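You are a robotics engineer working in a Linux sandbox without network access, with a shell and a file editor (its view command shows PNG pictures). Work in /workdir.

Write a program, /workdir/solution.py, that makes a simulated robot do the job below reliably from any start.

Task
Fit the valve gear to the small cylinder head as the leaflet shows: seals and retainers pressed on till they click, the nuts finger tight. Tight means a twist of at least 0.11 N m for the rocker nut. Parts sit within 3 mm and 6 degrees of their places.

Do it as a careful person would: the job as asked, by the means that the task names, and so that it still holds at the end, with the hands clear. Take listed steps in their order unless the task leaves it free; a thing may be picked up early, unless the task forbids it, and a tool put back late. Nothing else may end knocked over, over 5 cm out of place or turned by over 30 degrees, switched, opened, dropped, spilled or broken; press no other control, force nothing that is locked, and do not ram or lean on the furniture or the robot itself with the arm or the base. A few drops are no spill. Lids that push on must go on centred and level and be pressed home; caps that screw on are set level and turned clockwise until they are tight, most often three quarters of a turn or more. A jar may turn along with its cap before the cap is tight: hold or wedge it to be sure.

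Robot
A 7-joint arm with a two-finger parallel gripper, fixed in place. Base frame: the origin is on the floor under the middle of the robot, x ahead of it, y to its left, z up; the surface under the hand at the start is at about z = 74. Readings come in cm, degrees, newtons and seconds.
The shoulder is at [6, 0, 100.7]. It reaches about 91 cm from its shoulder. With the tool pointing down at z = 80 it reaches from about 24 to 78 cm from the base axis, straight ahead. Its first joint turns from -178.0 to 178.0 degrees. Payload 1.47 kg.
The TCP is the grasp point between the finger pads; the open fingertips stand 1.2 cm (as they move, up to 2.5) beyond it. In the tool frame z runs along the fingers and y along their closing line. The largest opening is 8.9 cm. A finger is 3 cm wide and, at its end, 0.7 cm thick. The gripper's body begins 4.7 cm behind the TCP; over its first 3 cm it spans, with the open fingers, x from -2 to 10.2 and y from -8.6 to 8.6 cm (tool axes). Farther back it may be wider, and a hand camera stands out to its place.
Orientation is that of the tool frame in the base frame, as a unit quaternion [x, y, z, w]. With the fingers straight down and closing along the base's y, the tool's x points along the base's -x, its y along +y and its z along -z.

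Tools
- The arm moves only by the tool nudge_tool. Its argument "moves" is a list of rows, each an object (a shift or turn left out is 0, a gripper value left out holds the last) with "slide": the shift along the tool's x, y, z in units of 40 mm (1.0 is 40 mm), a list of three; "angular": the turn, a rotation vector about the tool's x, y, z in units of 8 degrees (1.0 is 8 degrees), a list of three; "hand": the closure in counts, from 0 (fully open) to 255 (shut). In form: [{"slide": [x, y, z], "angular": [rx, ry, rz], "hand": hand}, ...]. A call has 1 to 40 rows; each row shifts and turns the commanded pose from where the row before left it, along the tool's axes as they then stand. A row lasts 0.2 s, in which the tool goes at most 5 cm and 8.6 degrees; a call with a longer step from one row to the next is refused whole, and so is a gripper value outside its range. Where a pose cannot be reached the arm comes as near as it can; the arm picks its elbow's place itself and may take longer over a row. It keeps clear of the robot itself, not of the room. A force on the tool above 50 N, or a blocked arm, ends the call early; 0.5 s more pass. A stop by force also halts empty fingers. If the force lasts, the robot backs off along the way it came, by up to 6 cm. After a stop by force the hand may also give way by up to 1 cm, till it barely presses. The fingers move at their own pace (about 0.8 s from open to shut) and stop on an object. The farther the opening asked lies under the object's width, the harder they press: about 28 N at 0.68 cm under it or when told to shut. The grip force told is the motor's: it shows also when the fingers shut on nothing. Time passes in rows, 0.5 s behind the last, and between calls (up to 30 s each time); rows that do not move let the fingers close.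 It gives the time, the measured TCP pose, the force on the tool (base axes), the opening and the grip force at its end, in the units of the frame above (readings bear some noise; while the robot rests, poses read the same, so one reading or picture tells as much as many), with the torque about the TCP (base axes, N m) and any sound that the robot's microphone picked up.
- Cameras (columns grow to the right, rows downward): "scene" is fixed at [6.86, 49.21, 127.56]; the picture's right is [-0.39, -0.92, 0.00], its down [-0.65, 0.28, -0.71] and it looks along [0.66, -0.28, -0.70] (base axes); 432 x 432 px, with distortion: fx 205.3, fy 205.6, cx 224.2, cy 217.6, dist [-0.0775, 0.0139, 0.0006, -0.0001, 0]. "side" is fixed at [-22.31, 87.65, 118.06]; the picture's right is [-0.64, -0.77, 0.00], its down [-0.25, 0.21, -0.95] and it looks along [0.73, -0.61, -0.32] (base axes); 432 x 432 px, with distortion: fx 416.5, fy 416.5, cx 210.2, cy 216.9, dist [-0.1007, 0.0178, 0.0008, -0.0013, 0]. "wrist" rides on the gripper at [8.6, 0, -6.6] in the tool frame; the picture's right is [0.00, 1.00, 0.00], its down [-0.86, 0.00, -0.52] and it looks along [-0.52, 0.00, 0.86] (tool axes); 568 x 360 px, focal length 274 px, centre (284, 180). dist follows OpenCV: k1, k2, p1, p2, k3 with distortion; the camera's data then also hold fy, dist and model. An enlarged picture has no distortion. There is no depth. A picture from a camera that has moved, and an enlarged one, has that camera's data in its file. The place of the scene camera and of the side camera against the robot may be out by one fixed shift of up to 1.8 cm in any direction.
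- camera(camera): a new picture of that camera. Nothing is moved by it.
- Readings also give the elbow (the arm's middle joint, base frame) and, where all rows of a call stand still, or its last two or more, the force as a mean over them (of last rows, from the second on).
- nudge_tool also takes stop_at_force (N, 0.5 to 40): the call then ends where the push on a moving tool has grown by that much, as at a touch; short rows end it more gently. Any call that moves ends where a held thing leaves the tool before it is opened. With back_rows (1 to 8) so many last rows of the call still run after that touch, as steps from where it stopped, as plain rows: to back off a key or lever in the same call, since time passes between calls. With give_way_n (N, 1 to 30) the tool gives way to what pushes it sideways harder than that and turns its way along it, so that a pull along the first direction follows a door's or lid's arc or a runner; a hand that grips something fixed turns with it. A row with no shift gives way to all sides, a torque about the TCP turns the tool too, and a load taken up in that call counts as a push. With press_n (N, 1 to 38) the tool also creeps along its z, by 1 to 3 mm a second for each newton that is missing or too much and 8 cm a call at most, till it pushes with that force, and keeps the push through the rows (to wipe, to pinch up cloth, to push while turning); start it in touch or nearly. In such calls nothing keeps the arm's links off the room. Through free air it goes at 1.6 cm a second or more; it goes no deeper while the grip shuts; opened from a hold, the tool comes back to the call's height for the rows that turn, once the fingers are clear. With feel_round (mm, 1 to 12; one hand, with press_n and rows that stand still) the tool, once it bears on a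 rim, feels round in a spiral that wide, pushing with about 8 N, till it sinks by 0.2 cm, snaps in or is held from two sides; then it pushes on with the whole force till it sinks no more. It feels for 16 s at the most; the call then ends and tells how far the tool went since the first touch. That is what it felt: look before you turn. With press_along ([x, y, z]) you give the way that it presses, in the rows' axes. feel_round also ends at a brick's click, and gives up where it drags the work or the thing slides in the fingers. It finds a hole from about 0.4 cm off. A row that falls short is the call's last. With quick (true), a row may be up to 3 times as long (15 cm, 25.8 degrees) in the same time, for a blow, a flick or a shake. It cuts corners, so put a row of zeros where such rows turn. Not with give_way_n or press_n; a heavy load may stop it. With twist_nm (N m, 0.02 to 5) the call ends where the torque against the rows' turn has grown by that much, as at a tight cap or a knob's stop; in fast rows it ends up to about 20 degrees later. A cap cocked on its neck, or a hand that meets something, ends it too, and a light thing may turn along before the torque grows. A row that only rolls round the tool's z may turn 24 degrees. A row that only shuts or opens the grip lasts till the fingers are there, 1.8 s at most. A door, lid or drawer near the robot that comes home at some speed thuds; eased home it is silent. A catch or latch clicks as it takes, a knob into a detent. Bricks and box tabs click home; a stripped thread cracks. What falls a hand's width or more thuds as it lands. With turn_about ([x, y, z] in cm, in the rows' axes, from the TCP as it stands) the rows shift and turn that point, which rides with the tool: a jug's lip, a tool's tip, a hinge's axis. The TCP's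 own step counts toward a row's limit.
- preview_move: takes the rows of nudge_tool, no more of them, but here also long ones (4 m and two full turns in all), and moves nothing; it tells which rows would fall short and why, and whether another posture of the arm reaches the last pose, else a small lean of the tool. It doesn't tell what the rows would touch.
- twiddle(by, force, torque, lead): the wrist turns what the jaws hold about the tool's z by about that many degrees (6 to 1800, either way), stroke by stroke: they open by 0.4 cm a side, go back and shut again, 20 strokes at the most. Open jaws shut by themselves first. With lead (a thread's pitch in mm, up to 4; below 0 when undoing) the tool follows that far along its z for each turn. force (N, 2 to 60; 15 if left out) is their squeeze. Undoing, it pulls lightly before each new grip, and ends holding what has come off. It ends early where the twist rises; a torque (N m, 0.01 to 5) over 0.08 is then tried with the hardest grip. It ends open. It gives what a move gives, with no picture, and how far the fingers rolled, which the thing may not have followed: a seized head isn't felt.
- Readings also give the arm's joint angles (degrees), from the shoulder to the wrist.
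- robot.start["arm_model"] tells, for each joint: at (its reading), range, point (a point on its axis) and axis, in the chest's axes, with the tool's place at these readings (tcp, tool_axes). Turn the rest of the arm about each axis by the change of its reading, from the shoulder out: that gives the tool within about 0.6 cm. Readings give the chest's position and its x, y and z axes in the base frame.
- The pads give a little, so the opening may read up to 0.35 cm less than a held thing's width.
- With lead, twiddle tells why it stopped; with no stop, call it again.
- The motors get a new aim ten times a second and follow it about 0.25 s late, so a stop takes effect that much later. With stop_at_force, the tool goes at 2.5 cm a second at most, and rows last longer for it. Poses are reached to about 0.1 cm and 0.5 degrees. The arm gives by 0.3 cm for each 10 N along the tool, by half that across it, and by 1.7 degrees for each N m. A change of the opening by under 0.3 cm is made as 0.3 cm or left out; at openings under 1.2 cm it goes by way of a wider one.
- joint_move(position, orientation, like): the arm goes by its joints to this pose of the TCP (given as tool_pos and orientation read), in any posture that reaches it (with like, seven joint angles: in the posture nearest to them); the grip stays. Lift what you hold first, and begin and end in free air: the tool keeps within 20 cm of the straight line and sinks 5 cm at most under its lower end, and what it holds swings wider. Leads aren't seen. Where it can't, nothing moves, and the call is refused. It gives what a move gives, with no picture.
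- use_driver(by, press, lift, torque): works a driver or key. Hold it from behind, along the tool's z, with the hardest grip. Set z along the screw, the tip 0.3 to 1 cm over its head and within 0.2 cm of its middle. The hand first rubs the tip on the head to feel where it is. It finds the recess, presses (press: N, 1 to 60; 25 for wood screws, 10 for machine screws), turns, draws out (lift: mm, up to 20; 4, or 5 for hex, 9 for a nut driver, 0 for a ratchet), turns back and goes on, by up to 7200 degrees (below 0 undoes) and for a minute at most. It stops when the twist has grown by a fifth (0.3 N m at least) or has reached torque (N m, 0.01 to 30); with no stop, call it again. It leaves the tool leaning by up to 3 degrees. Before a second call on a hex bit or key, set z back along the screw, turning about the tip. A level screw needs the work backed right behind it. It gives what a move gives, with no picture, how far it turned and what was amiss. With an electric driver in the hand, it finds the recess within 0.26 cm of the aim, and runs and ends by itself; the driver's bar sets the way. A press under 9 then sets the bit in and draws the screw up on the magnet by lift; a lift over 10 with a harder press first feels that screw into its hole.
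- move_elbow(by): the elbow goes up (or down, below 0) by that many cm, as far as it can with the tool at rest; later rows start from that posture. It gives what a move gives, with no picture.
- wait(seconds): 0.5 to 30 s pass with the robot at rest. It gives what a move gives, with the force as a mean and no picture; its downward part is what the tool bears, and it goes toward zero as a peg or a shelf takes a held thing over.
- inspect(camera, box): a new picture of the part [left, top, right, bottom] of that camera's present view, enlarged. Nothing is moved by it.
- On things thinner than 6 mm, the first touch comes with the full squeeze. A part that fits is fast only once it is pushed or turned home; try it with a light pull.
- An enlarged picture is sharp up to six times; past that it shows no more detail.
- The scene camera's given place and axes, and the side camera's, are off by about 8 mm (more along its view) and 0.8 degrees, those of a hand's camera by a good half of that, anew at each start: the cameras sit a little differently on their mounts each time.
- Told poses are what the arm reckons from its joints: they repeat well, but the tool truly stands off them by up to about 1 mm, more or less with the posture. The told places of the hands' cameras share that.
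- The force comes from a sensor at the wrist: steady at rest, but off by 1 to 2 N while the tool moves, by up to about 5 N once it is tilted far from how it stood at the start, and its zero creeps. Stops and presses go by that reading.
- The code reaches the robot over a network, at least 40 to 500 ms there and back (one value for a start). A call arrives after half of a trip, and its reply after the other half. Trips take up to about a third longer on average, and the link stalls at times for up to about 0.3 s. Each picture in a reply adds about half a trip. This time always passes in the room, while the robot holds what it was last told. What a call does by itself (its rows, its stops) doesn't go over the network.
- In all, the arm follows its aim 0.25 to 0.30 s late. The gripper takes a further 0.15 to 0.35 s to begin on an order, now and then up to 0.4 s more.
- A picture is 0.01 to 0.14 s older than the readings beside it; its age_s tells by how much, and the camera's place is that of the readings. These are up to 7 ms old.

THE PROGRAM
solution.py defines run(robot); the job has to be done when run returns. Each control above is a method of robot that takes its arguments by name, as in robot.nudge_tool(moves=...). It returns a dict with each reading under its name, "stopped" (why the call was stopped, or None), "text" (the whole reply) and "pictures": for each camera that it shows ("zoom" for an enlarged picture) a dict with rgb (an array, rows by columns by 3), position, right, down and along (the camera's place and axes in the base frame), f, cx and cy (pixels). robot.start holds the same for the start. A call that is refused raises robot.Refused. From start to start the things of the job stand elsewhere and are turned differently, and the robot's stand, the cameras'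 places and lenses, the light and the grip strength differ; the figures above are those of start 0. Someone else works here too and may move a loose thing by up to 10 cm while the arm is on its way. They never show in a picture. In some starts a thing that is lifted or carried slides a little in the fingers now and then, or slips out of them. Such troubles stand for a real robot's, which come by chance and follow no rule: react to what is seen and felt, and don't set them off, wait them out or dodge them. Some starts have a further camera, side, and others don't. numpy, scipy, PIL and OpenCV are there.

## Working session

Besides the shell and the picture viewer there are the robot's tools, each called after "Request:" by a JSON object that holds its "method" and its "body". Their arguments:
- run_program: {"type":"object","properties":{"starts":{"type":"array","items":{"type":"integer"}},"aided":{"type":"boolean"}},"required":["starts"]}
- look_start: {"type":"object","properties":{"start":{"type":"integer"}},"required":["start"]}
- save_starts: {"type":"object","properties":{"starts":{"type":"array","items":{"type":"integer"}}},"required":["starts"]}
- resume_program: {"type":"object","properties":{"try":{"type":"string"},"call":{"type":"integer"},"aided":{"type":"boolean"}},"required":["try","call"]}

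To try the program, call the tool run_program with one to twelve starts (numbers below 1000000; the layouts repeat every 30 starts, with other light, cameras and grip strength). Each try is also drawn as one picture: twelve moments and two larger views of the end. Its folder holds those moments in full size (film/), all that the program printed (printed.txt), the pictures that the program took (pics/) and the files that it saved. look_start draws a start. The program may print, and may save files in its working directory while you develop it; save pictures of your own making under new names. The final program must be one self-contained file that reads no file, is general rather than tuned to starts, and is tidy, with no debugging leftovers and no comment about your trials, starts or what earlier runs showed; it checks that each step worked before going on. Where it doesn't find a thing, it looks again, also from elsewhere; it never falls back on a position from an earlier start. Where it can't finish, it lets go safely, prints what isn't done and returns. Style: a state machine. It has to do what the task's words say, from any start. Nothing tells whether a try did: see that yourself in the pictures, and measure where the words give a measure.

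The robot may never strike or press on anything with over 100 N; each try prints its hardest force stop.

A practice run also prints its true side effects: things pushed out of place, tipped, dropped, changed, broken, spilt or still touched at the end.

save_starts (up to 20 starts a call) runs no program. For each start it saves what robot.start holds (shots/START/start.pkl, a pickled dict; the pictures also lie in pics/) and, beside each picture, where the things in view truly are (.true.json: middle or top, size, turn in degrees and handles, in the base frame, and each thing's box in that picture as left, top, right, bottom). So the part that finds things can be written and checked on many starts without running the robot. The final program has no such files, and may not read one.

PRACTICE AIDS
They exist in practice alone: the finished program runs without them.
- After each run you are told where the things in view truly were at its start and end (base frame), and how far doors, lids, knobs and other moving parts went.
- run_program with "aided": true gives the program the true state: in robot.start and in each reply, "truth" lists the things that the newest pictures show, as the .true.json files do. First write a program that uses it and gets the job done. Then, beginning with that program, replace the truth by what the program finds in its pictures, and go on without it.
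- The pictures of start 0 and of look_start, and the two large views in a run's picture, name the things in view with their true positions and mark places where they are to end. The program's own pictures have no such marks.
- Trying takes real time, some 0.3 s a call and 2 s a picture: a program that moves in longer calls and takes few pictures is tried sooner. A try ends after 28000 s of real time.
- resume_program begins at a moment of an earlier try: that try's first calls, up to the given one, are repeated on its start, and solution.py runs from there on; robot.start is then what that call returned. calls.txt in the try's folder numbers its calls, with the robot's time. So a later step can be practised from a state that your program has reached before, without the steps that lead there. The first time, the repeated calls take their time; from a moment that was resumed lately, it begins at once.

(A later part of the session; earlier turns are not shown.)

```bash
cd /workdir && cat src/m6_job.py
```

```text
# ---------------------------------------------------------------------------------------------
# The job
# ---------------------------------------------------------------------------------------------

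STEPS = ([(GREEN_SEAL if port == "EX" else YELLOW_SEAL, station) for station, port in enumerate(PORTS)]
         + list(itertools.product((SPRING, RETAINER, ROCKER, NUT), range(len(STATIONS)))))
SURVEYS = ((-30, 0, 30), (-45, -15, 0, 15, 45))
TOUCH_FORCE = 6.0
CLICK_FORCES = (26, 32, 37)
NUT_TORQUE, NUT_LEAD = 0.2, 1.25
MOST_LOOKS = 24


class Setback(Exception):
    """A step did not work out, but the job can go on."""


class Job:
    """A state machine: each state is a method that does one step and returns the next state."""

    def __init__(self, robot):
        self.arm = Arm(robot)
        self.camera = Camera(robot, self.arm)
        self.shoulder = self.arm.model.shoulder
        self.head = self.scene = None
        self.steps = list(STEPS)
        self.part = self.plan = self.grasp = None
        self.in_the_way = self.tight = False
        self.looks = self.searches = 0
        self.faults = []

    def run(self):
        state = self.find_head
        while state:
            try:
                state = state()
            except Setback as setback:
                print(f"Setback: {setback}.")
                state = self.recover

    # ----- moving and looking

    @property
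    def kind(self):
        return self.steps[0][0]

    @property
    def station(self):
        return self.steps[0][1]

    def planner(self, moving=None):
        return Planner(self.arm.model, self.scene, moving)

    def holding(self):
        return self.grasp is not None and abs(self.arm.width - self.grasp.width) < 0.35

    def check_hold(self):
        if self.grasp and not self.holding():
            raise Setback(f"the {self.grasp.part.kind.name} is no longer held")

    def travel(self, pose, planner):
        """Goes to a pose through free air; False if there is no way to it."""
        arm = self.arm
        joints = arm.model.solve(pose, margin=EASY_MARGIN)
        joints = arm.model.solve(pose) if joints is None else joints
        load = self.grasp.load if self.grasp else np.zeros((0, 3))
        stops = None if joints is None else planner.route(arm.joints, joints, arm.width, load)
        for stop in stops or ():
            arrived = arm.swing(pose if stop is stops[-1] else arm.model.forward(stop)[0], stop)
            self.check_hold()
            if not arrived:
                return False
        return stops is not None

    def go_above(self, pose, height, planner):
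        if not self.travel(pose.shifted(height * UP), planner):
            raise Setback("there is no way to the next place")

    def look_from(self, poses):
        """Goes to the first of these poses that is in free air and within reach."""
        planner = self.planner()
        for pose in poses:
            joints = self.arm.model.solve(pose, margin=10.0)
            if joints is not None and planner.arm_headroom(joints, hand_points(self.arm.width)) > 2.0:
                if self.travel(pose, planner):
                    return True
        return False

    def look_at(self, point, distance, yaw=None, tilts=(19, 30, 8, 41, 0, 52)):
        outward = bearing(point - self.shoulder)
        yaws = [outward + spin for spin in (0, 50, -50, 100, -100)]
        return self.look_from(looking(point, distance + more, side, tilt) for tilt in tilts for more in (0, 8)
                              for side in ([] if yaw is None else [yaw]) + yaws)

    # ----- states: finding things

    def find_head(self):
        self.searches += 1
        self.arm.rise(max(0.0, 112 - self.arm.pose.p[2]))
        first = bearing(self.arm.pose.p - self.shoulder)
        for side in first + np.array([0, 45, -45, 90, -90]):
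            point = np.r_[(self.shoulder + 52 * heading(side))[:2], DECK_Z]
            for _ in range(3):
                if not self.look_at(point, 52, tilts=(27, 35, 43)):
                    break
                view = self.camera.view()
                head = guess_head(view, Pose.level(*point, bearing(point - self.shoulder)), 45, 90)
                if head is None:
                    break
                point, close = head.p, self.camera.view(head.p, 14)
                head = fit_head([close], head)
                if head is not None and len(find_holes(close, head)[0]) >= 8:
                    self.head = head
                    return self.survey
        return self.give_up("the cylinder head was not found")

    def survey(self):
        """Looks over the whole bench; the first time, it also measures how the camera is mounted."""
        camera, head = self.camera, self.head
        whole, tiles, rolls = [], [], []
        for y in SURVEYS[self.searches % 2 == 0]:
            if self.look_at(head.out([0, y, BENCH_Z - DECK_Z]), 56, head.yaw, (25, 32, 39, 46)):
                whole.append(camera.view())
                tiles += [camera.view(head.out([x, y, BENCH_Z - DECK_Z]), 15) for x in (-12, 12)]
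        if self.look_at(head.out([18, 0, BENCH_Z - DECK_Z]), 62, head.yaw, (44, 52, 36)):
            whole.append(camera.view())
        for yaw in head.yaw + np.array([-120, 0, 120]) if self.scene is None else ():
            above = np.r_[head.p[:2], 105.0]
            if self.look_from(Pose(above + out * heading(yaw), hand_axes(yaw, tilt))
                              for out, tilt in ((3, 0), (0, 10), (-3, 20))):
                rolls.append(camera.view())
        head = fit_head(whole + rolls + [view for view in tiles if view.shows(head.out(HOLES)).all()], head, bool(rolls))
        if head is None:
            return self.find_head if self.searches < 5 else self.give_up("the cylinder head was not found again")
        scene = Scene(head, whole[len(whole) // 2 - 1])
        scene.find_furniture(whole)
        if self.scene:
            scene.stacks, scene.parts = self.scene.stacks, self.scene.parts
        self.head, self.scene = head, scene
        for view in tiles:
            scene.update(view)
        return self.choose

    def search(self):
        self.searches += 1
        return self.survey if self.searches <= 4 else self.give_up(f"no {self.kind.name} was found")

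    def choose(self):
        if not self.steps:
            return self.check_rockers
        if self.looks >= MOST_LOOKS:
            return self.give_up(f"no {self.kind.name} could be fitted")
        parts = [part for part in self.scene.parts
                 if part.kind is self.kind or part.kind.colour == self.kind.colour and part.scale < CLOSE_SCALE]
        if not parts:
            return self.search
        self.part, self.in_the_way = min(parts, key=lambda part: (
            part.tries + 3 * (part.kind is not self.kind), flat(part.frame.p - self.arm.pose.p))), False
        return self.examine

    def examine(self):
        """Looks closely at the chosen part and plans what to do with it."""
        scene, part = self.scene, self.part
        self.looks += 1
        if not self.look_at(part.middle, 30):
            part.tries += 1
            return self.choose
        view = self.camera.view(part.middle, 7)
        if scene.trays_moved(view):
            return self.survey
        near = [seen for seen, _ in scene.update(view)
                if seen.kind.colour == part.kind.colour and flat(seen.frame.p - part.frame.p) < 2.0]
        if not near:
            scene.parts = [other for other in scene.parts if other is not part]
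            scene.update(self.camera.view(part.middle, 14))
            return self.choose
        part = self.part = min(near, key=lambda seen: flat(seen.frame.p - part.frame.p))
        if part.kind is not self.kind and not self.in_the_way:
            return self.choose
        self.plan = self.planner(part).plan(part, None if self.in_the_way else self.station)
        if self.plan:
            return self.pick
        part.tries += 1
        others = [other for other in scene.parts if other is not part and flat(other.frame.p - part.frame.p) < 9]
        if self.in_the_way or not others:
            return self.choose
        self.part = min(others, key=lambda other: flat(other.frame.p - part.frame.p) + 3 * other.tries)
        self.in_the_way = True
        return self.examine

    # ----- states: picking up and setting down

    def pick(self):
        arm, part, grasp = self.arm, self.part, self.plan.grasp
        part.tries += 1
        arm.grip(grasp.opening)
        self.go_above(grasp.pose, HOVER, self.planner())
        if grasp.tilt == 0 and not self.centre_on(grasp):
            return self.examine
        if not arm.slide(grasp.pose.shifted(HOVER * UP)) or not arm.slide(grasp.pose, 0.5, stop_at_force=TOUCH_FORCE):
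            if arm.pose.p[2] > grasp.pose.p[2] + 0.25:
                arm.slide(grasp.pose.shifted(HOVER * UP))
                return self.choose
            arm.rise(0.15)
        arm.grip(0)
        self.grasp = grasp
        if not self.holding():
            self.grasp = None
            arm.grip(grasp.opening)
            arm.rise(HOVER)
            return self.choose
        self.scene.parts.remove(part)
        arm.rise(HOVER)
        self.check_hold()
        return self.set_down if self.plan.release else self.bring

    def centre_on(self, grasp):
        """Corrects a grasp by a picture from just above it; False if the part isn't as expected."""
        part = grasp.part
        view = self.camera.view(part.middle, 2 + np.ptp(part.kind.hull, axis=0).max() / 2)
        for seen, outline in self.scene.detect(view):
            if seen.kind.colour == part.kind.colour and flat(seen.frame.p - part.frame.p) < 0.7:
                if self.plan.release:
                    return True
                if seen.kind is not part.kind or seen.stance is not part.stance:
                    return False
                pose = fit_part(part, [outline]).pose
                if part.kind.rims:
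                    pose = find_top(view, pose, part.kind, 0.2)[0]
                grasp.pose = grasp.pose.shifted((pose.p - part.pose.p) * [1, 1, 0])
                grasp.part = part.at(Pose.level(*part.frame.p, pose.yaw))
                return True
        return False

    def set_down(self):
        """Puts the held part on the bench, turned as planned."""
        arm, grasp, pose = self.arm, self.grasp, self.plan.release
        self.go_above(pose, HOVER, self.planner())
        arm.slide(pose, 0.5, stop_at_force=TOUCH_FORCE)
        self.check_hold()
        middle = pose.out(grasp.load.mean(axis=0))
        self.let_go()
        arm.rise(HOVER)
        self.part = Part(grasp.part.kind, grasp.part.kind.stances[0], Pose.level(*middle[:2], BENCH_Z, 0))
        self.scene.parts.append(self.part)
        self.in_the_way = False
        return self.examine

    def put_back(self):
        """Plans to set the held part down as it is, so that it can be taken afresh."""
        planner = self.planner()
        self.plan.release = planner.release(self.grasp, self.grasp.tilt, planner.free_spots(self.arm.pose.p))
        return self.set_down if self.plan.release else self.give_up("there is no room to set a part down")

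    def let_go(self):
        self.arm.grip(self.grasp.opening)
        self.grasp = None

    # ----- states: fitting

    def seated(self, above=0.0):
        return seated(self.plan.grasp, self.head, self.station).shifted(above * UP)

    def bring(self):
        """Carries the part to its post and measures both the head and the part in the fingers."""
        seat, grasp = self.kind.seat, self.grasp
        self.go_above(self.seated(), STUD_TIP + 3.0 - seat.z, self.planner())
        self.arm.slide(self.seated(seat.tip + 1.0 - seat.z))
        view = self.camera.view()
        self.check_hold()
        head = fit_head([view], self.head)
        if head is None:
            raise Setback("the head is not where it was")
        self.head = head
        if self.kind.rims:
            expected = view.tool @ grasp.held
            pose, strength = find_top(self.camera.view(expected.out(UP * self.kind.height), 2.0), expected, self.kind, 0.5)
            if strength < 1.8 or norm(pose.p - expected.p) > 0.2:
                self.arm.rise(4.0)
                return self.put_back
            grasp.held = view.tool.inverse() @ pose
        return self.thread

    def thread(self):
        """Lowers the part over its post, feeling round where it catches."""
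        arm, seat = self.arm, self.kind.seat
        above, end = self.seated(seat.tip + 0.6 - seat.z), self.seated(seat.waits)
        arm.heard = ""
        arm.slide(above)
        for attempt in range(4):
            arm.rise(end.p[2] - 0.15 - arm.aim.p[2], step=0.3, stop_at_force=TOUCH_FORCE)
            self.check_hold()
            if arm.pose.p[2] < end.p[2] + 0.13:
                if self.kind is NUT:
                    return self.tighten
                self.let_go()
                return self.feel_seat
            if attempt < 3:
                arm.press(10, feel_round=2 + attempt)
                arm.rise(0.4)
                arm.settle()
        arm.rise(above.p[2] + 4.0 - arm.aim.p[2])
        self.check_hold()
        return self.put_back

    def tighten(self):
        self.grasp, self.tight = None, False
        for _ in range(6):
            self.arm.twiddle(by=720, force=15, torque=NUT_TORQUE, lead=NUT_LEAD)
            self.tight = "torque asked" in self.arm.stopped
            if self.tight or self.arm.width < 2.1:
                break
        return self.feel_seat

    def feel_seat(self):
        """Sets the fingertips on the part to see how high it sits, and presses it home if it is to click."""
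        arm, kind, seat = self.arm, self.kind, self.kind.seat
        top = self.head.out([seat.x, STATIONS[self.station], seat.z + kind.height + tip_reach(seat.gap)])
        touch = Pose(top, self.seated().R)
        arm.rise(top[2] + seat.waits + 0.7 - arm.aim.p[2])
        arm.slide(touch.shifted((seat.waits + 0.7) * UP))
        arm.grip(seat.gap)
        arm.slide(touch.shifted(-0.5 * UP), 0.15, stop_at_force=TOUCH_FORCE)
        height = arm.pose.p[2] - top[2]
        for force in CLICK_FORCES if seat.clicks and -0.25 < height < 0.6 else ():
            if "snap" not in arm.heard:
                arm.press(force)
        arm.rise(2.5)
        arm.grip(3.0)
        arm.rise(DECK_Z + STUD_TIP + 7.0 - arm.aim.p[2])
        arm.settle()
        if height <= -0.25:
            raise Setback(f"the {kind.name} is not on its post")
        self.scene.stacks[self.station].append(kind)
        if not ("snap" in arm.heard if seat.clicks else height < 0.25 and (self.tight or kind is not NUT)):
            return self.give_up(f"a {kind.name} did not go home")
        station = self.steps.pop(0)[1]
        self.looks = self.searches = 0
        if kind is ROCKER and not self.straighten(station):
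            return self.give_up("a rocker arm does not point at its valve")
        return self.choose

    def straighten(self, station):
        """Turns a rocker arm on its stud until it points at the valve; False if it doesn't."""
        arm, seat = self.arm, ROCKER.seat
        place = Pose.level(*self.head.out([seat.x, STATIONS[station], seat.z]), self.head.yaw)
        for _ in range(3):
            rocker = Part(ROCKER, ROCKER.stances[0], place)
            if not self.look_at(rocker.middle, 24, self.head.yaw):
                return False
            rocker = self.scene.measure(self.camera.view(rocker.middle, 6), rocker)
            if rocker is None:
                return False
            error = wrap(rocker.frame.yaw - self.head.yaw)
            if abs(error) < 3.0:
                return True
            pose = Pose(place.p + (seat.lift + tip_reach(2.15)) * UP, hand_axes(rocker.frame.yaw))
            arm.grip(2.15 + SPARE_OPENING)
            self.go_above(pose, HOVER, self.planner())
            if arm.slide(pose, 0.5, stop_at_force=TOUCH_FORCE):
                arm.grip(0)
                arm.slide(Pose(pose.p, hand_axes(self.head.yaw)))
                arm.grip(2.15 + SPARE_OPENING)
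            arm.slide(Pose(pose.p + HOVER * UP, arm.aim.R))
        return False

    # ----- states: ending

    def check_rockers(self):
        if not all([self.straighten(station) for station in range(len(STATIONS))]):
            return self.give_up("a rocker arm does not point at its valve")
        print("The valve gear is fitted.")
        return None

    def recover(self):
        """Gets the hand clear and empty, then looks at everything again."""
        self.looks += 2
        if self.looks > MOST_LOOKS:
            return self.give_up("it met too many setbacks")
        if not self.holding():
            self.grasp = None
            self.arm.grip(max(self.arm.width, 3.0))
        self.arm.rise(np.clip(DECK_Z + STUD_TIP + 8.0 - self.arm.pose.p[2], 1.0, 12.0), stop_at_force=15)
        self.arm.settle()
        return self.put_back if self.grasp else self.survey

    def give_up(self, reason):
        """Sets down what is held and tells what isn't done."""
        if self.holding():
            self.arm.rise(BENCH_Z - self.arm.aim.p[2], step=0.8, stop_at_force=TOUCH_FORCE)
            self.let_go()
            self.arm.rise(HOVER)
        left = ", ".join(f"{kind.name} {station + 1}" for kind, station in self.steps)
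        print(f"Stopped, as {reason}." + (f" Not done: {left}." if left else ""))
        return None


def run(robot):
    Job(robot).run()
```

```bash
cd /workdir && cat src/m5_plan.py
```

```text
# ---------------------------------------------------------------------------------------------
# Planning grasps and ways that keep clear of everything
# ---------------------------------------------------------------------------------------------

HOVER = 9.0
SPARE_OPENING = 1.3
PAD_CLEARANCE = 0.13
LEAST_TILT, MOST_TILT = -35, 55
EASY_MARGIN, LEAST_MARGIN = 16.0, 4.0
CELL, CELLS = 0.2, 600
BALL = np.r_[ring(1.0, 0, 8), ring(0.7, -0.7, 8), [-UP]]


def lattice(xs, ys, zs, step):
    """Points that fill a box."""
    return box(*(np.linspace(a, b, int(abs(b - a) / step) + 2) for a, b in (xs, ys, zs)))


@functools.cache
def finger_points(width):
    return np.concatenate([lattice(*ranges, 0.45) for ranges in finger_boxes(width)])


@functools.cache
def body_points(width):
    """The fingers' links, the gripper's body, its camera and the wrist in the tool frame."""
    knuckle = (width / 2 + 1.6, tip_reach(width) - 4.6)
    elbow = np.interp(width, (2.2, OPEN), (6.1, 8.6)), np.interp(width, (2.2, OPEN), (-4.5, -6.9))
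    links = [box((-1.3, 1.3), (-y, y), [z]) for y, z in np.linspace(knuckle, elbow, 5)]
    bodies = (((-2.2, 2.2), (-5.1, 5.1), (-8.0, -4.7)), ((-5.3, 3.6), (-5.1, 5.1), (-15.5, -8.0)),
              ((8.0, 10.4), (-1.2, 1.2), (-9.4, -7.0)), ((3.0, 9.0), (-1.2, 1.2), (-12.5, -9.4)))
    return np.concatenate(links + [lattice(*ranges, 2.0) for ranges in bodies] + [ring(5.5, (-16, -20, -24), 16)])


def hand_points(width):
    return np.r_[finger_points(round(width, 1))[::5], body_points(round(width, 1))]


def looking(point, distance, yaw, tilt):
    """The tool's pose from which the hand camera sees a point well above the fingers."""
    axes = hand_axes(yaw, tilt)
    sight = axes @ CAMERA_MOUNT.R @ turn([12, 0, 0])[:, 2]
    return Pose(point - distance * sight - axes @ CAMERA_MOUNT.p, axes)


@dataclass
class Grasp:
    """The tool's pose round a part; `held` is the part's pose in the tool frame."""
    part: Part
    width: float
    yaw: float
    tilt: float
    pose: Pose
    held: Pose

    @property
    def opening(self):
        return min(self.width + SPARE_OPENING, OPEN)

    @property
    def load(self):
        return self.held.out(self.part.kind.hull)


@dataclass
class Plan:
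    """A grasp and, unless the part goes onto the head, the pose in which to let go of it on the bench."""
    grasp: Grasp
    release: Pose = None


def seated(grasp, head, station):
    """The tool's pose in which the grasped part sits in its place."""
    part = grasp.part
    axes = hand_axes(head.yaw + (grasp.yaw - part.frame.yaw if part.kind is ROCKER else 0.0))
    return Pose(head.out([part.kind.seat.x, STATIONS[station], part.kind.seat.z]) - axes @ grasp.held.p, axes)


def obstacles(scene, moving):
    """Bodies that stand for everything but the part `moving`; each counts as a column up to its top."""
    hulls = scene.head_hulls() + [scene.bench.out(box((scene.front + 59, 90), (-90, 90), [70]))]
    for colour, tray in scene.trays.items():
        x, y = TRAY.hull[-1, :2]
        rims = [((-x, x), (s * y, s * (y - 0.4))) for s in (1, -1)] + [((s * x, s * (x - 0.4)), (-y, y)) for s in (1, -1)]
        level = Pose.level(*tray.frame.p[:2], 0.0, tray.frame.yaw)
        hulls += [level.out(box((-x, x), (-y, y), [TRAY_FLOOR]))] + [level.out(box(*r, [TRAY_RIM])) for r in rims]
        hulls += [ring(PEG_RADII[colour], PEG_TOP, 12, centre=peg[:2]) for peg in scene.pegs(colour)
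                  if not (moving and flat(peg - moving.frame.p) < 0.7)]
    if scene.leaflet:
        depth, half, (lean, _, height) = LEAFLET.hull[:, 0].max(), LEAFLET.hull[:, 1].max(), LEAFLET.hull[-1]
        hulls += [scene.leaflet.frame.out(box((lean * share - 0.3, depth), (-half, half), [height * (share + 0.05)]))
                  for share in np.arange(0, 1, 0.05)]
    for part in scene.parts:
        if part is not moving:
            hulls.append(part.hull + UP * (part.kind is not RETAINER and scene.on_rim(part)))
            if part.kind.colour == "dark" and part.scale < CLOSE_SCALE:
                hulls.append(part.frame.out(SPRING.hull))
    return hulls


class Planner:
    """Plans on a relief of the bench; while that is unknown, all of it counts as high as the leaflet."""

    def __init__(self, model, scene=None, moving=None):
        self.model, self.scene = model, scene
        relief = np.full((2 * CELLS + 1,) * 2, BENCH_Z if scene else LEAFLET.height + BENCH_Z, np.float32)
        hulls = [ring(9.0, 108, centre=model.shoulder[:2])] + (obstacles(scene, moving) if scene else [])
        for hull in sorted(hulls, key=lambda hull: hull[:, 2].max()):
            corners = cv2.convexHull(np.rint(hull[:, :2] / CELL + CELLS).astype(np.int32))
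            cv2.fillConvexPoly(relief, corners, float(hull[:, 2].max()))
        self.fine, self.wide = cv2.dilate(relief, disc(3)), cv2.dilate(relief, disc(13))

    @staticmethod
    def lookup(grid, points):
        cells = np.clip(np.rint(points[:, :2] / CELL).astype(int) + CELLS, 0, 2 * CELLS)
        return grid[cells[:, 1], cells[:, 0]]

    def headroom(self, points, relief):
        return float((points[:, 2] - self.lookup(relief, points)).min())

    def arm_headroom(self, joints, points=np.zeros((0, 3))):
        """How far the forearm, and these points of the tool frame, stay above everything."""
        pose, links, _ = self.model.forward(joints)
        balls = [links[5] + (links[3] - links[5]) * share + 7 * BALL for share in (0.0, 0.25, 0.5)]
        return self.headroom(np.concatenate(balls + [pose.out(points)]), self.wide)

    def reaches(self, pose, margin=EASY_MARGIN):
        """Whether the arm can come down to a pose from above with its joints `margin` within their ranges."""
        above = self.model.solve(pose.shifted(HOVER * UP), margin=margin)
        joints = None if above is None else self.model.solve(pose, above, margin)
        return joints is not None and self.arm_headroom(joints) > 0.5

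    def fits(self, pose, width, opening, relief):
        """By how much the hand has to be raised so that it can open and shut at a pose."""
        fingers = pose.out(np.r_[finger_points(width), finger_points(opening)])
        body = pose.out(np.r_[body_points(width), body_points(opening)])
        return max(0.0, 0.05 - self.headroom(fingers, relief), 0.5 - self.headroom(body, self.wide))

    def raised(self, joints, height):
        """The nearest posture with the tool at least at a height, drawn in if it can't be reached otherwise."""
        pose = self.model.forward(joints)[0]
        inward = -heading(bearing(pose.p - self.model.shoulder))
        for way in (0, 6, 12) if pose.p[2] < height else ():
            higher = self.model.solve(pose.shifted((height - pose.p[2]) * UP + way * inward), joints)
            if higher is not None:
                return higher
        return joints

    def route(self, start, end, width, load):
        """Postures by way of which the arm gets from one posture to another, or None."""
        points = np.r_[hand_points(width), load]
        margin = min(2.5, self.arm_headroom(start, points) - 0.4, self.arm_headroom(end, points) - 0.4)
        for height in (0, 95, 100, 107, 114, 121):
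            chain, stops = (start, self.raised(start, height), self.raised(end, height), end), []
            legs = [(a, b) for a, b in zip(chain, chain[1:]) if a is not b]
            if all(self.arm_headroom(joints, points) > margin
                   for a, b in legs for joints in np.linspace(a, b, int(np.abs(b - a).max() / 2.5) + 2)):
                for a, b in legs:
                    stops += list(np.linspace(a, b, int(abs(b[0] - a[0]) / 55) + 2)[1:])
                return stops
        return None

    def grasps(self, part, tilts, loose=False, turning=False):
        """Possible grasps, the best first. Loose ones may be off the part's middle or higher up."""
        facing = bearing(part.frame.p - self.model.shoulder) + 70 * part.tries
        ways = [(grip, part.frame.yaw + grip.angle + side) for grip in part.stance.grips for side in (90, -90)
                if (grip.turns if turning else loose or grip.width < 3)]
        ways.sort(key=lambda way: abs(wrap(way[1] - facing)) + 40 * way[0].width)
        lift = part.kind.seat.lift if part.stance.name == "up" else PAD_CLEARANCE
        slack = max(np.ptp(part.hull[:, 2]) - lift - 0.5, 0.0) + 0.6 * self.scene.on_rim(part) if loose else 0.0
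        for margin, aside, tilt, relief in itertools.product((EASY_MARGIN, LEAST_MARGIN), (0, 0.9, -0.9)[:1 + 2 * loose],
                                                             tilts, (self.wide, self.fine)):
            for grip, yaw in ways:
                # The part's middle lies just within the pads, whose lowest corner stays above its support.
                sine, cosine = abs(np.sin(np.radians(tilt))), np.cos(np.radians(tilt))
                height = part.middle[2] - part.frame.p[2] - lift
                depth = max(0.15, (height - 1.55 * sine) / cosine)
                across = -np.sign(tilt) * (1.55 - (height - depth * cosine) / sine) if tilt else 0.0
                axes = hand_axes(yaw, tilt)
                middle = part.middle + grip.offset * heading(part.frame.yaw + grip.angle) + aside * heading(yaw)
                pose = Pose(middle - axes @ [across, 0, tip_reach(grip.width) - depth], axes)
                higher = self.fits(pose, grip.width, min(grip.width + SPARE_OPENING, OPEN), relief)
                pose = pose.shifted(higher * UP)
                if higher <= (slack if relief is self.fine else 0.0) and self.reaches(pose, margin):
                    yield Grasp(part, grip.width, yaw, tilt, pose, pose.inverse() @ part.pose)

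    def free_spots(self, near):
        """Places on the bench with room all round, the handiest first."""
        room = cv2.distanceTransform((self.fine < BENCH_Z + 0.1).astype(np.uint8), cv2.DIST_L2, 3) * CELL
        scene = self.scene
        spots = level_grid(scene.bench, (scene.front + 8, 25), (scene.sides[0] + 10, scene.sides[1] - 10), 2.0)
        spots = spots.reshape(-1, 3)
        space, reach = self.lookup(room, spots), np.linalg.norm((spots - self.model.shoulder)[:, :2], axis=1)
        cost = np.linalg.norm(spots - near, axis=1) / 5 + np.maximum(abs(reach - 50) - 8, 0) - 2 * np.minimum(space, 9)
        chosen = []
        for index in np.argsort(cost):
            if space[index] > 5.5 and len(chosen) < 8 and all(flat(spots[index] - spot) > 6 for spot in chosen):
                chosen.append(spots[index])
        return chosen

    def release(self, grasp, tilt, spots):
        """A pose with this tilt in which the grasped part is just above a free spot, or None."""
        for spot, spin in itertools.product(spots, (0, 45, -45, 90, -90, 135, -135)):
            axes = hand_axes(bearing(spot - self.model.shoulder) + spin, tilt)
            lowest = min((grasp.load @ axes[2]).min(), (finger_points(grasp.width) @ axes[2]).min() - PAD_CLEARANCE)
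            middle = axes @ grasp.load.mean(axis=0)
            pose = Pose(spot - [middle[0], middle[1], lowest], axes)
            if self.fits(pose, grasp.width, grasp.opening, self.wide) == 0 and self.reaches(pose):
                return pose
        return None

    def plan(self, part, station):
        """How to fit a part at a station, else how to turn it upright, else how to move it into the open."""
        settled = station is not None and (part.kind is RETAINER or not self.scene.on_rim(part))
        if settled and part.stance.name == "up":
            for grasp in self.grasps(part, (0,)):
                if self.reaches(seated(grasp, self.scene.head, station), LEAST_MARGIN):
                    return Plan(grasp)
        spots, swing = self.free_spots(part.frame.p), part.stance.swing
        if settled and swing:
            turns = {tilt: tilt - np.sign(tilt) * swing for tilt in (45, 50, 40, 55, -25, -20, -30, -35)}
            tilts = [tilt for tilt, end in turns.items() if LEAST_TILT <= end <= MOST_TILT]
            for grasp in self.grasps(part, tilts, turning=True):
                gain = (hand_axes(0, turns[grasp.tilt]) @ grasp.held.R)[2, 2] - part.pose.R[2, 2]
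                if gain > 0.7 or part.kind.reversible:
                    release = self.release(grasp, turns[grasp.tilt], spots)
                    if release:
                        return Plan(grasp, release)
        for grasp in self.grasps(part, (0, 20, 35, -20, 50), loose=True):
            release = self.release(grasp, grasp.tilt, spots)
            if release:
                return Plan(grasp, release)
        return None
```

```bash
cd /workdir && cat src/m3_parts.py src/m4_scene.py
```

```text
# ---------------------------------------------------------------------------------------------
# The parts, and fitting their shapes to outlines in pictures
# ---------------------------------------------------------------------------------------------

@dataclass(eq=False)
class Grip:
    """A way to hold a resting part: the jaws' line as an angle in the part's level frame."""
    angle: float
    width: float
    offset: float = 0.0
    turns: bool = True


@dataclass(eq=False)
class Stance:
    """A way to rest on a level surface; the look of the part repeats every `period` degrees of yaw.

    Turned by `swing` degrees and let go, the part falls into a stance that is nearer to upright.
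    """
    name: str
    axes: np.ndarray
    period: float
    grips: list
    swing: float = 0.0


@dataclass
class Seat:
    """Where a part goes, in the head's frame: its post's x and tip, and the height of its lower end.

    It `waits` that much higher until it is pressed or screwed home. The fingertips hold it `lift` above its
    lower end and, `gap` apart, bear on its top face.
    """
    x: float
    tip: float
    z: float
    lift: float
    gap: float
    waits: float = 0.0
    clicks: bool = False


@dataclass(eq=False)
class Kind:
    """A sort of part. Its frame lies at the lower end of its bore, z up as it is to be fitted.

    `rims` are the radii of the round edges on its top face. A mark is (points, other points, their
    normal, whether the two look different); with `by_hue`, light and shade don't count for that.
    """
    name: str
    colour: str
    hull: np.ndarray
    stances: list
    seat: Seat = None
    rims: tuple = ()
    marks: tuple = ()
    by_hue: bool = False
    reversible: bool = False

    @property
    def height(self):
        return self.hull[:, 2].max()

    def stance(self, name):
        return next(stance for stance in self.stances if stance.name == name)


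UPRIGHT, LYING, INVERTED = np.eye(3), turn([0, 90, 0]), turn([180, 0, 0])


def all_round(width, step=15):
    return [Grip(angle, width) for angle in range(0, 180, step)]


def seal(colour):
    return Kind(colour + " seal", colour, np.r_[ring(0.77, (0, 0.85)), ring(0.7, 1.35)],
                [Stance("up", UPRIGHT, 0, all_round(1.55)), Stance("down", INVERTED, 0, all_round(1.55), 85),
                 Stance("side", LYING, 360, [Grip(90, 1.55), Grip(0, 1.35, turns=False)], 72)],
                Seat(STEM_X, STEM_TIP, 1.05, lift=0.15, gap=0.8, waits=0.12, clicks=True),
                rims=(0.71, 0.33),
                marks=[(ring(0.6, 1.35, 12), ring(0.45, 1.35, 12), UP, False),
                       (ring(0.66, 0, 12), ring(0.45, 0, 12), -UP, True)]
                + [([0.77 * side + 0.65 * UP], [0.77 * side + z * UP], side, z < 0.5)
                   for side in ring(1.0, 0, 12) for z in (0.3, 1.05)])


def rocker():
    arms = np.r_[box([3.03], (-0.65, 0.65), (0.5, 1.35)), box([-4.37], (-0.62, 0.62), (0.2, 1.15))]
    level = [Grip(90, 2.15, turns=False), Grip(0, 7.4, -0.67)]
    faces = [(1.4 * UP, UP), (0.3 * UP, -UP)] + [(0.9 * UP + 0.65 * heading(a), heading(a)) for a in (90, -90)]
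    return Kind("rocker arm", "red", np.r_[ring(1.05, (0, 1.6)), arms],
                [Stance("up", UPRIGHT, 360, level), Stance("down", INVERTED, 360, level, 85)]
                + [Stance("side", turn([side, 0, 0]), 360, [Grip(90, 1.6, turns=False), level[1]], 75)
                   for side in (90, -90)],
                Seat(STUD_X, STUD_TIP, 5.25, lift=0.3, gap=1.2),
                rims=(1.06, 0.45), by_hue=True,
                marks=[([spot + [1.6, 0, 0]], [spot + [x, 0, 0]], normal, x > 0 and normal is UP)
                       for spot, normal in faces for x in (2.55, -3.85)])


GREEN_SEAL, YELLOW_SEAL, ROCKER = seal("green"), seal("yellow"), rocker()
SPRING = Kind("spring", "dark", np.r_[ring(1.27, (0.2, 4.2)), ring(1.0, (0, 4.4))],
              [Stance("up", UPRIGHT, 0, all_round(2.6)), Stance("side", LYING, 180, [Grip(90, 2.6)], 82)],
              Seat(STEM_X, STEM_TIP, 0.05, lift=2.0, gap=1.2), reversible=True)
RETAINER = Kind("retainer", "yellow", np.r_[ring(0.9, 0), ring(1.33, (0.7, 0.9))],
                [Stance("up", UPRIGHT, 0, all_round(2.7)), Stance("down", INVERTED, 0, all_round(2.7), 90)],
                Seat(STEM_X, STEM_TIP, 4.15, lift=0.2, gap=1.2, waits=0.12, clicks=True),
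                rims=(1.33, 0.58), by_hue=True,
                marks=[(ring(0.78, z, 12), ring(0.46, z, 12), normal, z > 0) for z, normal in ((0.9, UP), (0, -UP))])
NUT = Kind("nut", "dark", ring(0.91, (0, 2.0), 6, 30),
           [Stance("up", UPRIGHT, 60, all_round(1.6, 60)),
            Stance("side", LYING, 180, [Grip(90, 1.85), Grip(0, 2.0, turns=False)], 74)],
           Seat(STUD_X, STUD_TIP, 6.85, lift=0.5, gap=1.2, waits=0.75),
           rims=(0.4,), reversible=True,
           marks=[(ring(0.62, z, 6), ring(0.2, z, 6), normal, True) for z, normal in ((2.0, UP), (0, -UP))]
           + [([0.8 * side + 0.25 * UP], [0.8 * side + 1.75 * UP], side, False) for side in ring(1.0, 0, 6)])
KINDS = (GREEN_SEAL, YELLOW_SEAL, SPRING, RETAINER, ROCKER, NUT)
TRAY = Kind("tray", "", box((-9.15, 9.15), (-11.25, 11.25), (0.0, 1.05)), [Stance("up", UPRIGHT, 180, [])])
LEAFLET = Kind("leaflet", "", np.r_[box((0, 26), (-21.1, 21.1), [0]), box([12.6], (-21.1, 21.1), [27])],
               [Stance("up", UPRIGHT, 180, [])])


@dataclass(eq=False)
class Part:
    """A thing at rest, seen at `scale` pixels a cm; `frame` is level, on its support under its bore's middle."""
    kind: Kind
    stance: Stance
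    frame: Pose
    misfit: float = 0.0
    scale: float = 0.0
    tries: int = 0

    @property
    def pose(self):
        axes = self.stance.axes
        middle = axes @ UP * self.kind.height / 2
        return self.frame @ Pose(-middle * [1, 1, 0] - UP * (self.kind.hull @ axes[2]).min(), axes)

    @property
    def hull(self):
        return self.pose.out(self.kind.hull)

    @property
    def middle(self):
        return self.pose.out(UP * self.kind.height / 2)

    def at(self, frame):
        return Part(self.kind, self.stance, frame, self.misfit, self.scale, self.tries)


def colour_masks(rgb, bench_colour):
    """Which pixels have which colour, judged against the bench's so that light and cast drop out."""
    logs = np.log(cv2.GaussianBlur(rgb.astype(np.float32), (0, 0), 0.9) + 6) - np.log(bench_colour + 6)
    red, blue, light = logs[..., 0] - logs[..., 1], logs[..., 2] - logs[..., 1], logs.mean(axis=2)
    masks = {"green": (red < -0.28) & (blue < -0.12),
             "yellow": (red > 0.2) & (red < 0.75) & (blue < np.interp(light, (0.3, 0.7), (-0.33, -0.1))),
             "red": (red > 0.55) & (blue > -0.33),
             "blue": (blue > 0.38) & (red < 0.1),
             "white": (np.abs(red - 0.27) < 0.1) & (np.abs(blue - 0.07) < 0.09) & (light > -0.3),
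             "bench": np.hypot(red, blue) < 0.13}
    seam = ndimage.binary_dilation(masks["blue"], disc(7)) & ndimage.binary_dilation(masks["bench"], disc(7))
    masks["dark"] = ((blue > np.interp(light, (-0.9, -0.3), (0.06, 0.165))) & (blue < 0.36) & (light < 0.3)
                     & (red > np.interp(light, (-1.2, -0.7), (-0.2, 0.08))) & (red < 0.36) & ~(seam & (red < 0.08)))
    return masks


def paint(view, hulls, margin=0.0):
    """The mask of a view's pixels that convex bodies cover, widened by a margin."""
    mask = np.zeros(view.size[::-1], np.uint8)
    for hull in hulls:
        corners = cv2.convexHull(np.clip(view.project(hull), -3000, 3000).astype(np.float32)).round().astype(np.int32)
        cv2.fillConvexPoly(mask, corners, 1)
        if margin:
            cv2.polylines(mask, [corners], True, 1, max(1, round(2 * margin * view.scale(hull.mean(axis=0)))))
    return mask > 0


DIRECTIONS = ring(1.0, 0, 36)[:, :2]


class Outline:
    """How far a patch of a picture reaches in each direction, and where it may go on unseen."""

    def __init__(self, view, patch, hidden):
        edge = np.concatenate(cv2.findContours(patch.astype(np.uint8), cv2.RETR_EXTERNAL, cv2.CHAIN_APPROX_NONE)[0])
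        edge = edge[:, 0]
        reach = edge @ DIRECTIONS.T
        cut = cv2.dilate(hidden.astype(np.uint8), disc(5), borderValue=1)[edge[:, 1], edge[:, 0]] > 0
        self.view, self.middle = view, (edge.min(axis=0) + edge.max(axis=0)) / 2
        self.reach = reach.max(axis=0) + 0.3
        self.whole = reach[cut].max(axis=0, initial=-np.inf) < self.reach - 1.3
        self.camera = view.camera()

    def misfit(self, hull):
        """By how many cm a body's outline overshoots this one in each direction."""
        over = (self.view.project(hull, self.camera) @ DIRECTIONS.T).max(axis=0) - self.reach
        return np.where(self.whole, over, np.minimum(over, 0)) * self.camera.within(hull[0])[2] / self.view.f


def fit_part(part, outlines, give=0.03):
    """The part moved so that it matches the outlines; its height may change by about `give`."""
    shape = part.frame.within(part.hull)

    def frame(x):
        return Pose.level(*(part.frame.p + x[:3]), part.frame.yaw + 20 * x[3] * bool(part.stance.period))

    def misfit(x):
        hull = frame(x).out(shape)
        return np.concatenate([outline.misfit(hull) for outline in outlines] + [x * [0.005, 0.005, 0.1 / give, 0.005]])

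    fit = least_squares(misfit, np.zeros(4), loss="soft_l1", f_scale=0.08, ftol=1e-3, xtol=1e-3, max_nfev=25)
    fitted = part.at(frame(fit.x))
    fitted.scale = max(outline.view.scale(part.frame.p) for outline in outlines)
    fitted.misfit = float(np.sqrt(np.sum(fit.fun ** 2) / max(sum(outline.whole.sum() for outline in outlines), 1)))
    return fitted


def wrong_marks(part, view):
    """The share of the part's visible marks that a view contradicts."""
    pose, votes = part.pose, []
    sight = view.camera().p - part.middle
    for points, others, normal, differs in part.kind.marks:
        points, others = pose.out(points), pose.out(others)
        if pose.R @ normal @ sight > 0.7 * norm(sight) and view.shows(np.r_[points, others]).all():
            change = view.sample(view.logs, points) - view.sample(view.logs, others)
            contrast = np.ptp(change, axis=1) / 2 if part.kind.by_hue else np.abs(change).max(axis=1)
            votes.append(abs(np.clip(contrast / 0.25 - 0.4, 0, 1).mean() - differs))
    return float(np.mean(votes)) if votes else 0.25


def find_top(view, pose, kind, reach):
    """The pose shifted sideways so that the rims of the top face lie on a view's edges, and how strong these are."""
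    step = 0.025
    span, edge = round(reach / step), round(max(kind.rims) / step) + 4
    half = (span + edge + 0.5) * step
    top = pose.shifted(pose.R[:, 2] * kind.height)
    patch = view.sample(view.logs, level_grid(top, (step / 2 - half, half), (step / 2 - half, half), step))
    slopes = np.gradient(cv2.GaussianBlur(patch, (0, 0), 1.0), step, axis=(0, 1))
    score = np.zeros((2 * span + 1, 2 * span + 1))
    for radius, (x, y, _) in itertools.product(kind.rims, ring(1.0, 0, 48)):
        i, j = edge + round(radius * x / step), edge + round(radius * y / step)
        window = np.s_[i:i + len(score), j:j + len(score)]
        score += np.sqrt(np.abs(slopes[0][window] * x + slopes[1][window] * y).max(axis=2)) / 48 / len(kind.rims)
    peak = np.array(np.unravel_index(cv2.GaussianBlur(score, (0, 0), 1.0).argmax(), score.shape))
    return pose.shifted(pose.R[:, :2] @ (peak - span) * step), float(score.max() / np.median(score))


def recognise(outline, kinds, support):
    """The part of one of these kinds that explains an outline best; `support` gives a ray's foot."""
    view, fits = outline.view, []
    for kind in kinds:
        for stance in kind.stances:
            foot = support(view, outline.middle, kind, stance)
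            for yaw in np.arange(0, max(stance.period, 1), 30 if stance.period <= 60 else 60):
                fits.append(fit_part(Part(kind, stance, Pose.level(*foot, yaw)), [outline]))
    least = min(part.misfit for part in fits)
    return min((part for part in fits if part.misfit < least + 0.15),
               key=lambda part: part.misfit + 0.2 * wrong_marks(part, view))


# ---------------------------------------------------------------------------------------------
# What stands on the bench
# ---------------------------------------------------------------------------------------------

TRAY_FLOOR, TRAY_RIM, PEG_SEAT, PEG_TOP = BENCH_Z + np.array([0.8, 1.05, 1.27, 2.2])
PEG_RADII = {"blue": 0.9, "white": 0.45}
PEGS = {"blue": [(0.0, y, 0) for y in (-8.1, -2.7, 2.7, 8.1)], "white": [(5.2, y, 0) for y in (-8.1, -2.7, 2.7, 8.1)]}
BENCH_DEPTH = 56.0
CLOSE_SCALE = 18.0
HEAD_BODY = box((-5.9, 5.9), (-12.7, 12.7), (-6.6, 0.0))
HEAD_FOOT = box((-6.2, 6.2), (-13.0, 13.0), (-6.6, -5.6))


def patches(mask, least):
    """The connected patches of a mask that have at least so many pixels."""
    count, labels, stats, _ = cv2.connectedComponentsWithStats(mask.astype(np.uint8))
    return [labels == i for i in range(1, count) if stats[i, cv2.CC_STAT_AREA] >= least]


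def tidy(mask, speck, gap):
    """A mask without its specks and with its gaps closed; both sizes in pixels."""
    mask = cv2.morphologyEx(mask.astype(np.uint8), cv2.MORPH_OPEN, disc(speck))
    return ndimage.binary_fill_holes(cv2.morphologyEx(mask, cv2.MORPH_CLOSE, disc(gap), borderValue=0) | mask)


class Scene:
    def __init__(self, head, view):
        self.head = head
        self.bench = Pose.level(*head.p[:2], BENCH_Z, head.yaw)
        around = view.sample(view.rgb, level_grid(self.bench, (-16, 16), (-50, 50), 1.0)).reshape(-1, 3)
        self.bench_colour = np.median(around[around[:, 1] > np.maximum(1.15 * around[:, 0], 0.9 * around[:, 2])], 0)
        self.front, self.sides = -20.0, (-60.0, 60.0)
        self.trays, self.leaflet, self.parts = {}, None, []
        self.stacks = [[] for _ in STATIONS]

    def head_hulls(self):
        hulls = [HEAD_BODY, HEAD_FOOT]
        for y, stack in zip(STATIONS, self.stacks):
            hulls += [ring(0.95, (0, 2.5), 12, centre=(STEM_X, y)), ring(0.3, (0, STEM_TIP), 8, centre=(STEM_X, y)),
                      ring(1.3, (0, 5.2), 12, centre=(STUD_X, y)), ring(0.4, (0, STUD_TIP), 8, centre=(STUD_X, y))]
            hulls += [kind.hull + [kind.seat.x, y, kind.seat.z] for kind in stack]
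        return [self.head.out(hull) for hull in hulls]

    def hidden(self, view):
        """The pixels in which no part on the bench can be made out."""
        top = box((self.front + 0.1, self.front + BENCH_DEPTH), self.sides, [0])
        tiles = [self.bench.out(box((x, x + BENCH_DEPTH / 4), (y, y + np.ptp(self.sides) / 8), [0]))
                 for x in np.linspace(top[0, 0], top[-1, 0], 5)[:-1] for y in np.linspace(*self.sides, 9)[:-1]]
        bodies = self.head_hulls() + [view.tool.out(box(*ranges)) for ranges in finger_boxes(view.width)]
        bodies += [self.leaflet.hull] if self.leaflet else []
        ahead = [tile for tile in tiles if view.camera().within(tile)[:, 2].min() > 1]
        return ~paint(view, ahead) | paint(view, bodies, 0.15)

    def tray_under(self, point, margin=0.0):
        inside = [tray for tray in self.trays.values()
                  if (np.abs(tray.frame.within(point))[:2] < TRAY.hull[-1, :2] + margin).all()]
        return inside[0] if inside else None

    def pegs(self, colour):
        return self.trays[colour].frame.out(PEGS[colour]) if colour in self.trays else np.zeros((0, 3))

    def foot(self, view, pixel, kind, stance):
        """Where a thing whose middle is seen at a pixel stands."""
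        lift = np.ptp(kind.hull @ stance.axes[2]) / 2
        point = view.on_level(pixel, PEG_SEAT + lift)
        if kind is RETAINER and any(flat(point - peg) < 0.8 for peg in self.pegs("blue")):
            return point - lift * UP
        point = view.on_level(pixel, TRAY_FLOOR + lift)
        return (point if self.tray_under(point) else view.on_level(pixel, BENCH_Z + lift)) - lift * UP

    def on_rim(self, part):
        """Whether a part may be propped on a tray's rim or pins."""
        hull = part.hull
        if any(self.tray_under(point, 0.15) for point in hull) and not all(self.tray_under(p, -0.5) for p in hull):
            return True
        outline = cv2.convexHull(hull[:, :2].astype(np.float32))
        return any(cv2.pointPolygonTest(outline, pin[:2].tolist(), True) > -0.3 for pin in self.pegs("white"))

    def find_furniture(self, views):
        """Measures the bench's edges, the trays and the leaflet in whole pictures."""
        masks = [colour_masks(view.rgb, self.bench_colour) for view in views]
        grid = level_grid(self.bench, (-30, 10), (-75, 75), 0.1)
        green = np.max([view.sample(mask["bench"], grid) for view, mask in zip(views, masks)], axis=0) > 0.5
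        rows, columns = np.flatnonzero(green.sum(axis=1) > 400), np.flatnonzero(green.sum(axis=0) > 60)
        if len(rows) and len(columns):
            self.front, self.sides = -30 + 0.1 * rows[0], (-75 + 0.1 * columns[0], -75 + 0.1 * columns[-1])
        self.trays, self.leaflet, found = {}, None, {}
        for view, mask in zip(views, masks):
            hidden = self.hidden(view)
            for colour in ("blue", "white"):
                for patch in patches(tidy(mask[colour] & ~hidden, 3, 1), 150 * view.scale(self.bench.p) ** 2):
                    outline = Outline(view, patch, hidden)
                    spots = self.bench.within(view.on_level(np.argwhere(patch)[:, ::-1], BENCH_Z))
                    kind, middle = (LEAFLET if colour == "white" and spots[:, 0].min() > 4 else TRAY), spots.mean(0)
                    if kind is LEAFLET:
                        outline.whole &= DIRECTIONS @ view.camera().R[:, :2].T @ -self.bench.R[:, 0] > 0.3
                    fit = fit_part(Part(kind, kind.stances[0], self.bench.shifted(self.bench.R @ middle)), [outline])
                    if outline.whole.mean() > 0.2:
                        found.setdefault("leaflet" if kind is LEAFLET else colour, []).append((fit, outline))
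        for name, fits in found.items():
            first = min(fits, key=lambda fit: fit[0].misfit - fit[1].whole.mean())[0]
            thing = fit_part(first, [outline for part, outline in fits if flat(part.frame.p - first.frame.p) < 3])
            if name == "leaflet":
                self.leaflet = thing
            else:
                self.trays[name] = thing

    def trays_moved(self, view):
        """Whether a view contradicts the known places of the trays."""
        masks = colour_masks(view.rgb, self.bench_colour)
        hulls = [tray.hull for tray in self.trays.values()]
        wrong = masks["bench"] & paint(view, hulls) | (masks["blue"] | masks["white"]) & ~paint(view, hulls)
        wrong &= ~self.hidden(view) & ~paint(view, [part.hull for part in self.parts], 0.5)
        scale = view.scale(view.on_level(view.size / 2, BENCH_Z))
        return tidy(wrong, 0.9 * scale, 1).sum() > 6 * scale ** 2

    def detect(self, view):
        """The loose parts in a view, each with its outline."""
        masks, hidden = colour_masks(view.rgb, self.bench_colour), self.hidden(view)
        scale, found = view.scale(view.on_level(view.size / 2, BENCH_Z)), []
        for colour in ("yellow", "red", "green", "dark"):
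            kinds = [kind for kind in KINDS if kind.colour == colour]
            mask = tidy(masks[colour] & ~hidden, 3 + 2 * (scale > 35), (0.55 if colour == "dark" else 0.35) * scale)
            for patch in patches(mask, 0.9 * scale ** 2):
                for part, outline in self.explain(view, patch, hidden, kinds):
                    shape = paint(view, [part.hull])
                    if (shape & patch).sum() > 0.45 * shape.sum():
                        found.append((part, outline))
            hidden = hidden | paint(view, [part.hull for part, _ in found if part.kind in kinds], 0.05)
        return found

    def explain(self, view, patch, hidden, kinds):
        """Reads a patch as one part or, if that fits badly, as two that touch."""
        outline = Outline(view, patch, hidden)
        if outline.whole.mean() < 0.35:
            return []
        best = [(recognise(outline, kinds, self.foot), outline)]
        if best[0][0].misfit < 0.25:
            return best
        pixels = np.argwhere(patch)
        along = (pixels - pixels.mean(axis=0)) @ np.linalg.eigh(np.cov(pixels.T))[1][:, 1]
        for share in (25, 37, 50, 63, 75):
            half = np.zeros_like(patch)
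            half[tuple(pixels[along < np.percentile(along, share)].T)] = True
            outlines = [Outline(view, one, hidden | patch & ~one) for one in (half, patch & ~half)]
            pair = [(recognise(outline, kinds, self.foot), outline) for outline in outlines]
            if sum(part.misfit for part, _ in pair) + 0.1 < sum(part.misfit for part, _ in best) + 0.1 * (len(best) - 1):
                best = pair
        return best

    def update(self, view):
        """Brings the list of loose parts in line with a view; gives what the view shows."""
        found, hidden = self.detect(view), self.hidden(view)
        for known in list(self.parts):
            same = [(part, outline) for part, outline in found
                    if part.kind.colour == known.kind.colour and flat(part.frame.p - known.frame.p) < 1.4]
            if same and same[0][1].whole.mean() < 0.75 and known.misfit < 0.15:
                found[found.index(same[0])] = known, same[0][1]
            elif same:
                same[0][0].tries = known.tries
            if same or (view.shows(known.hull).all() and view.sample(hidden, known.hull).mean() < 0.2):
                self.parts.remove(known)
        self.parts += [part for part, _ in found]
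        return found


    def measure(self, view, part):
        """A coloured part fitted to the patch that a view shows in its place, or None."""
        scale, fingers = view.scale(part.middle), [view.tool.out(box(*ranges)) for ranges in finger_boxes(view.width)]
        mask = tidy(colour_masks(view.rgb, self.bench_colour)[part.kind.colour], 3, 0.35 * scale)
        patch = mask & paint(view, [part.hull], 1.5)
        if patch.sum() < 0.3 * paint(view, [part.hull]).sum():
            return None
        return fit_part(part, [Outline(view, patch, paint(view, fingers, 0.15))])
```

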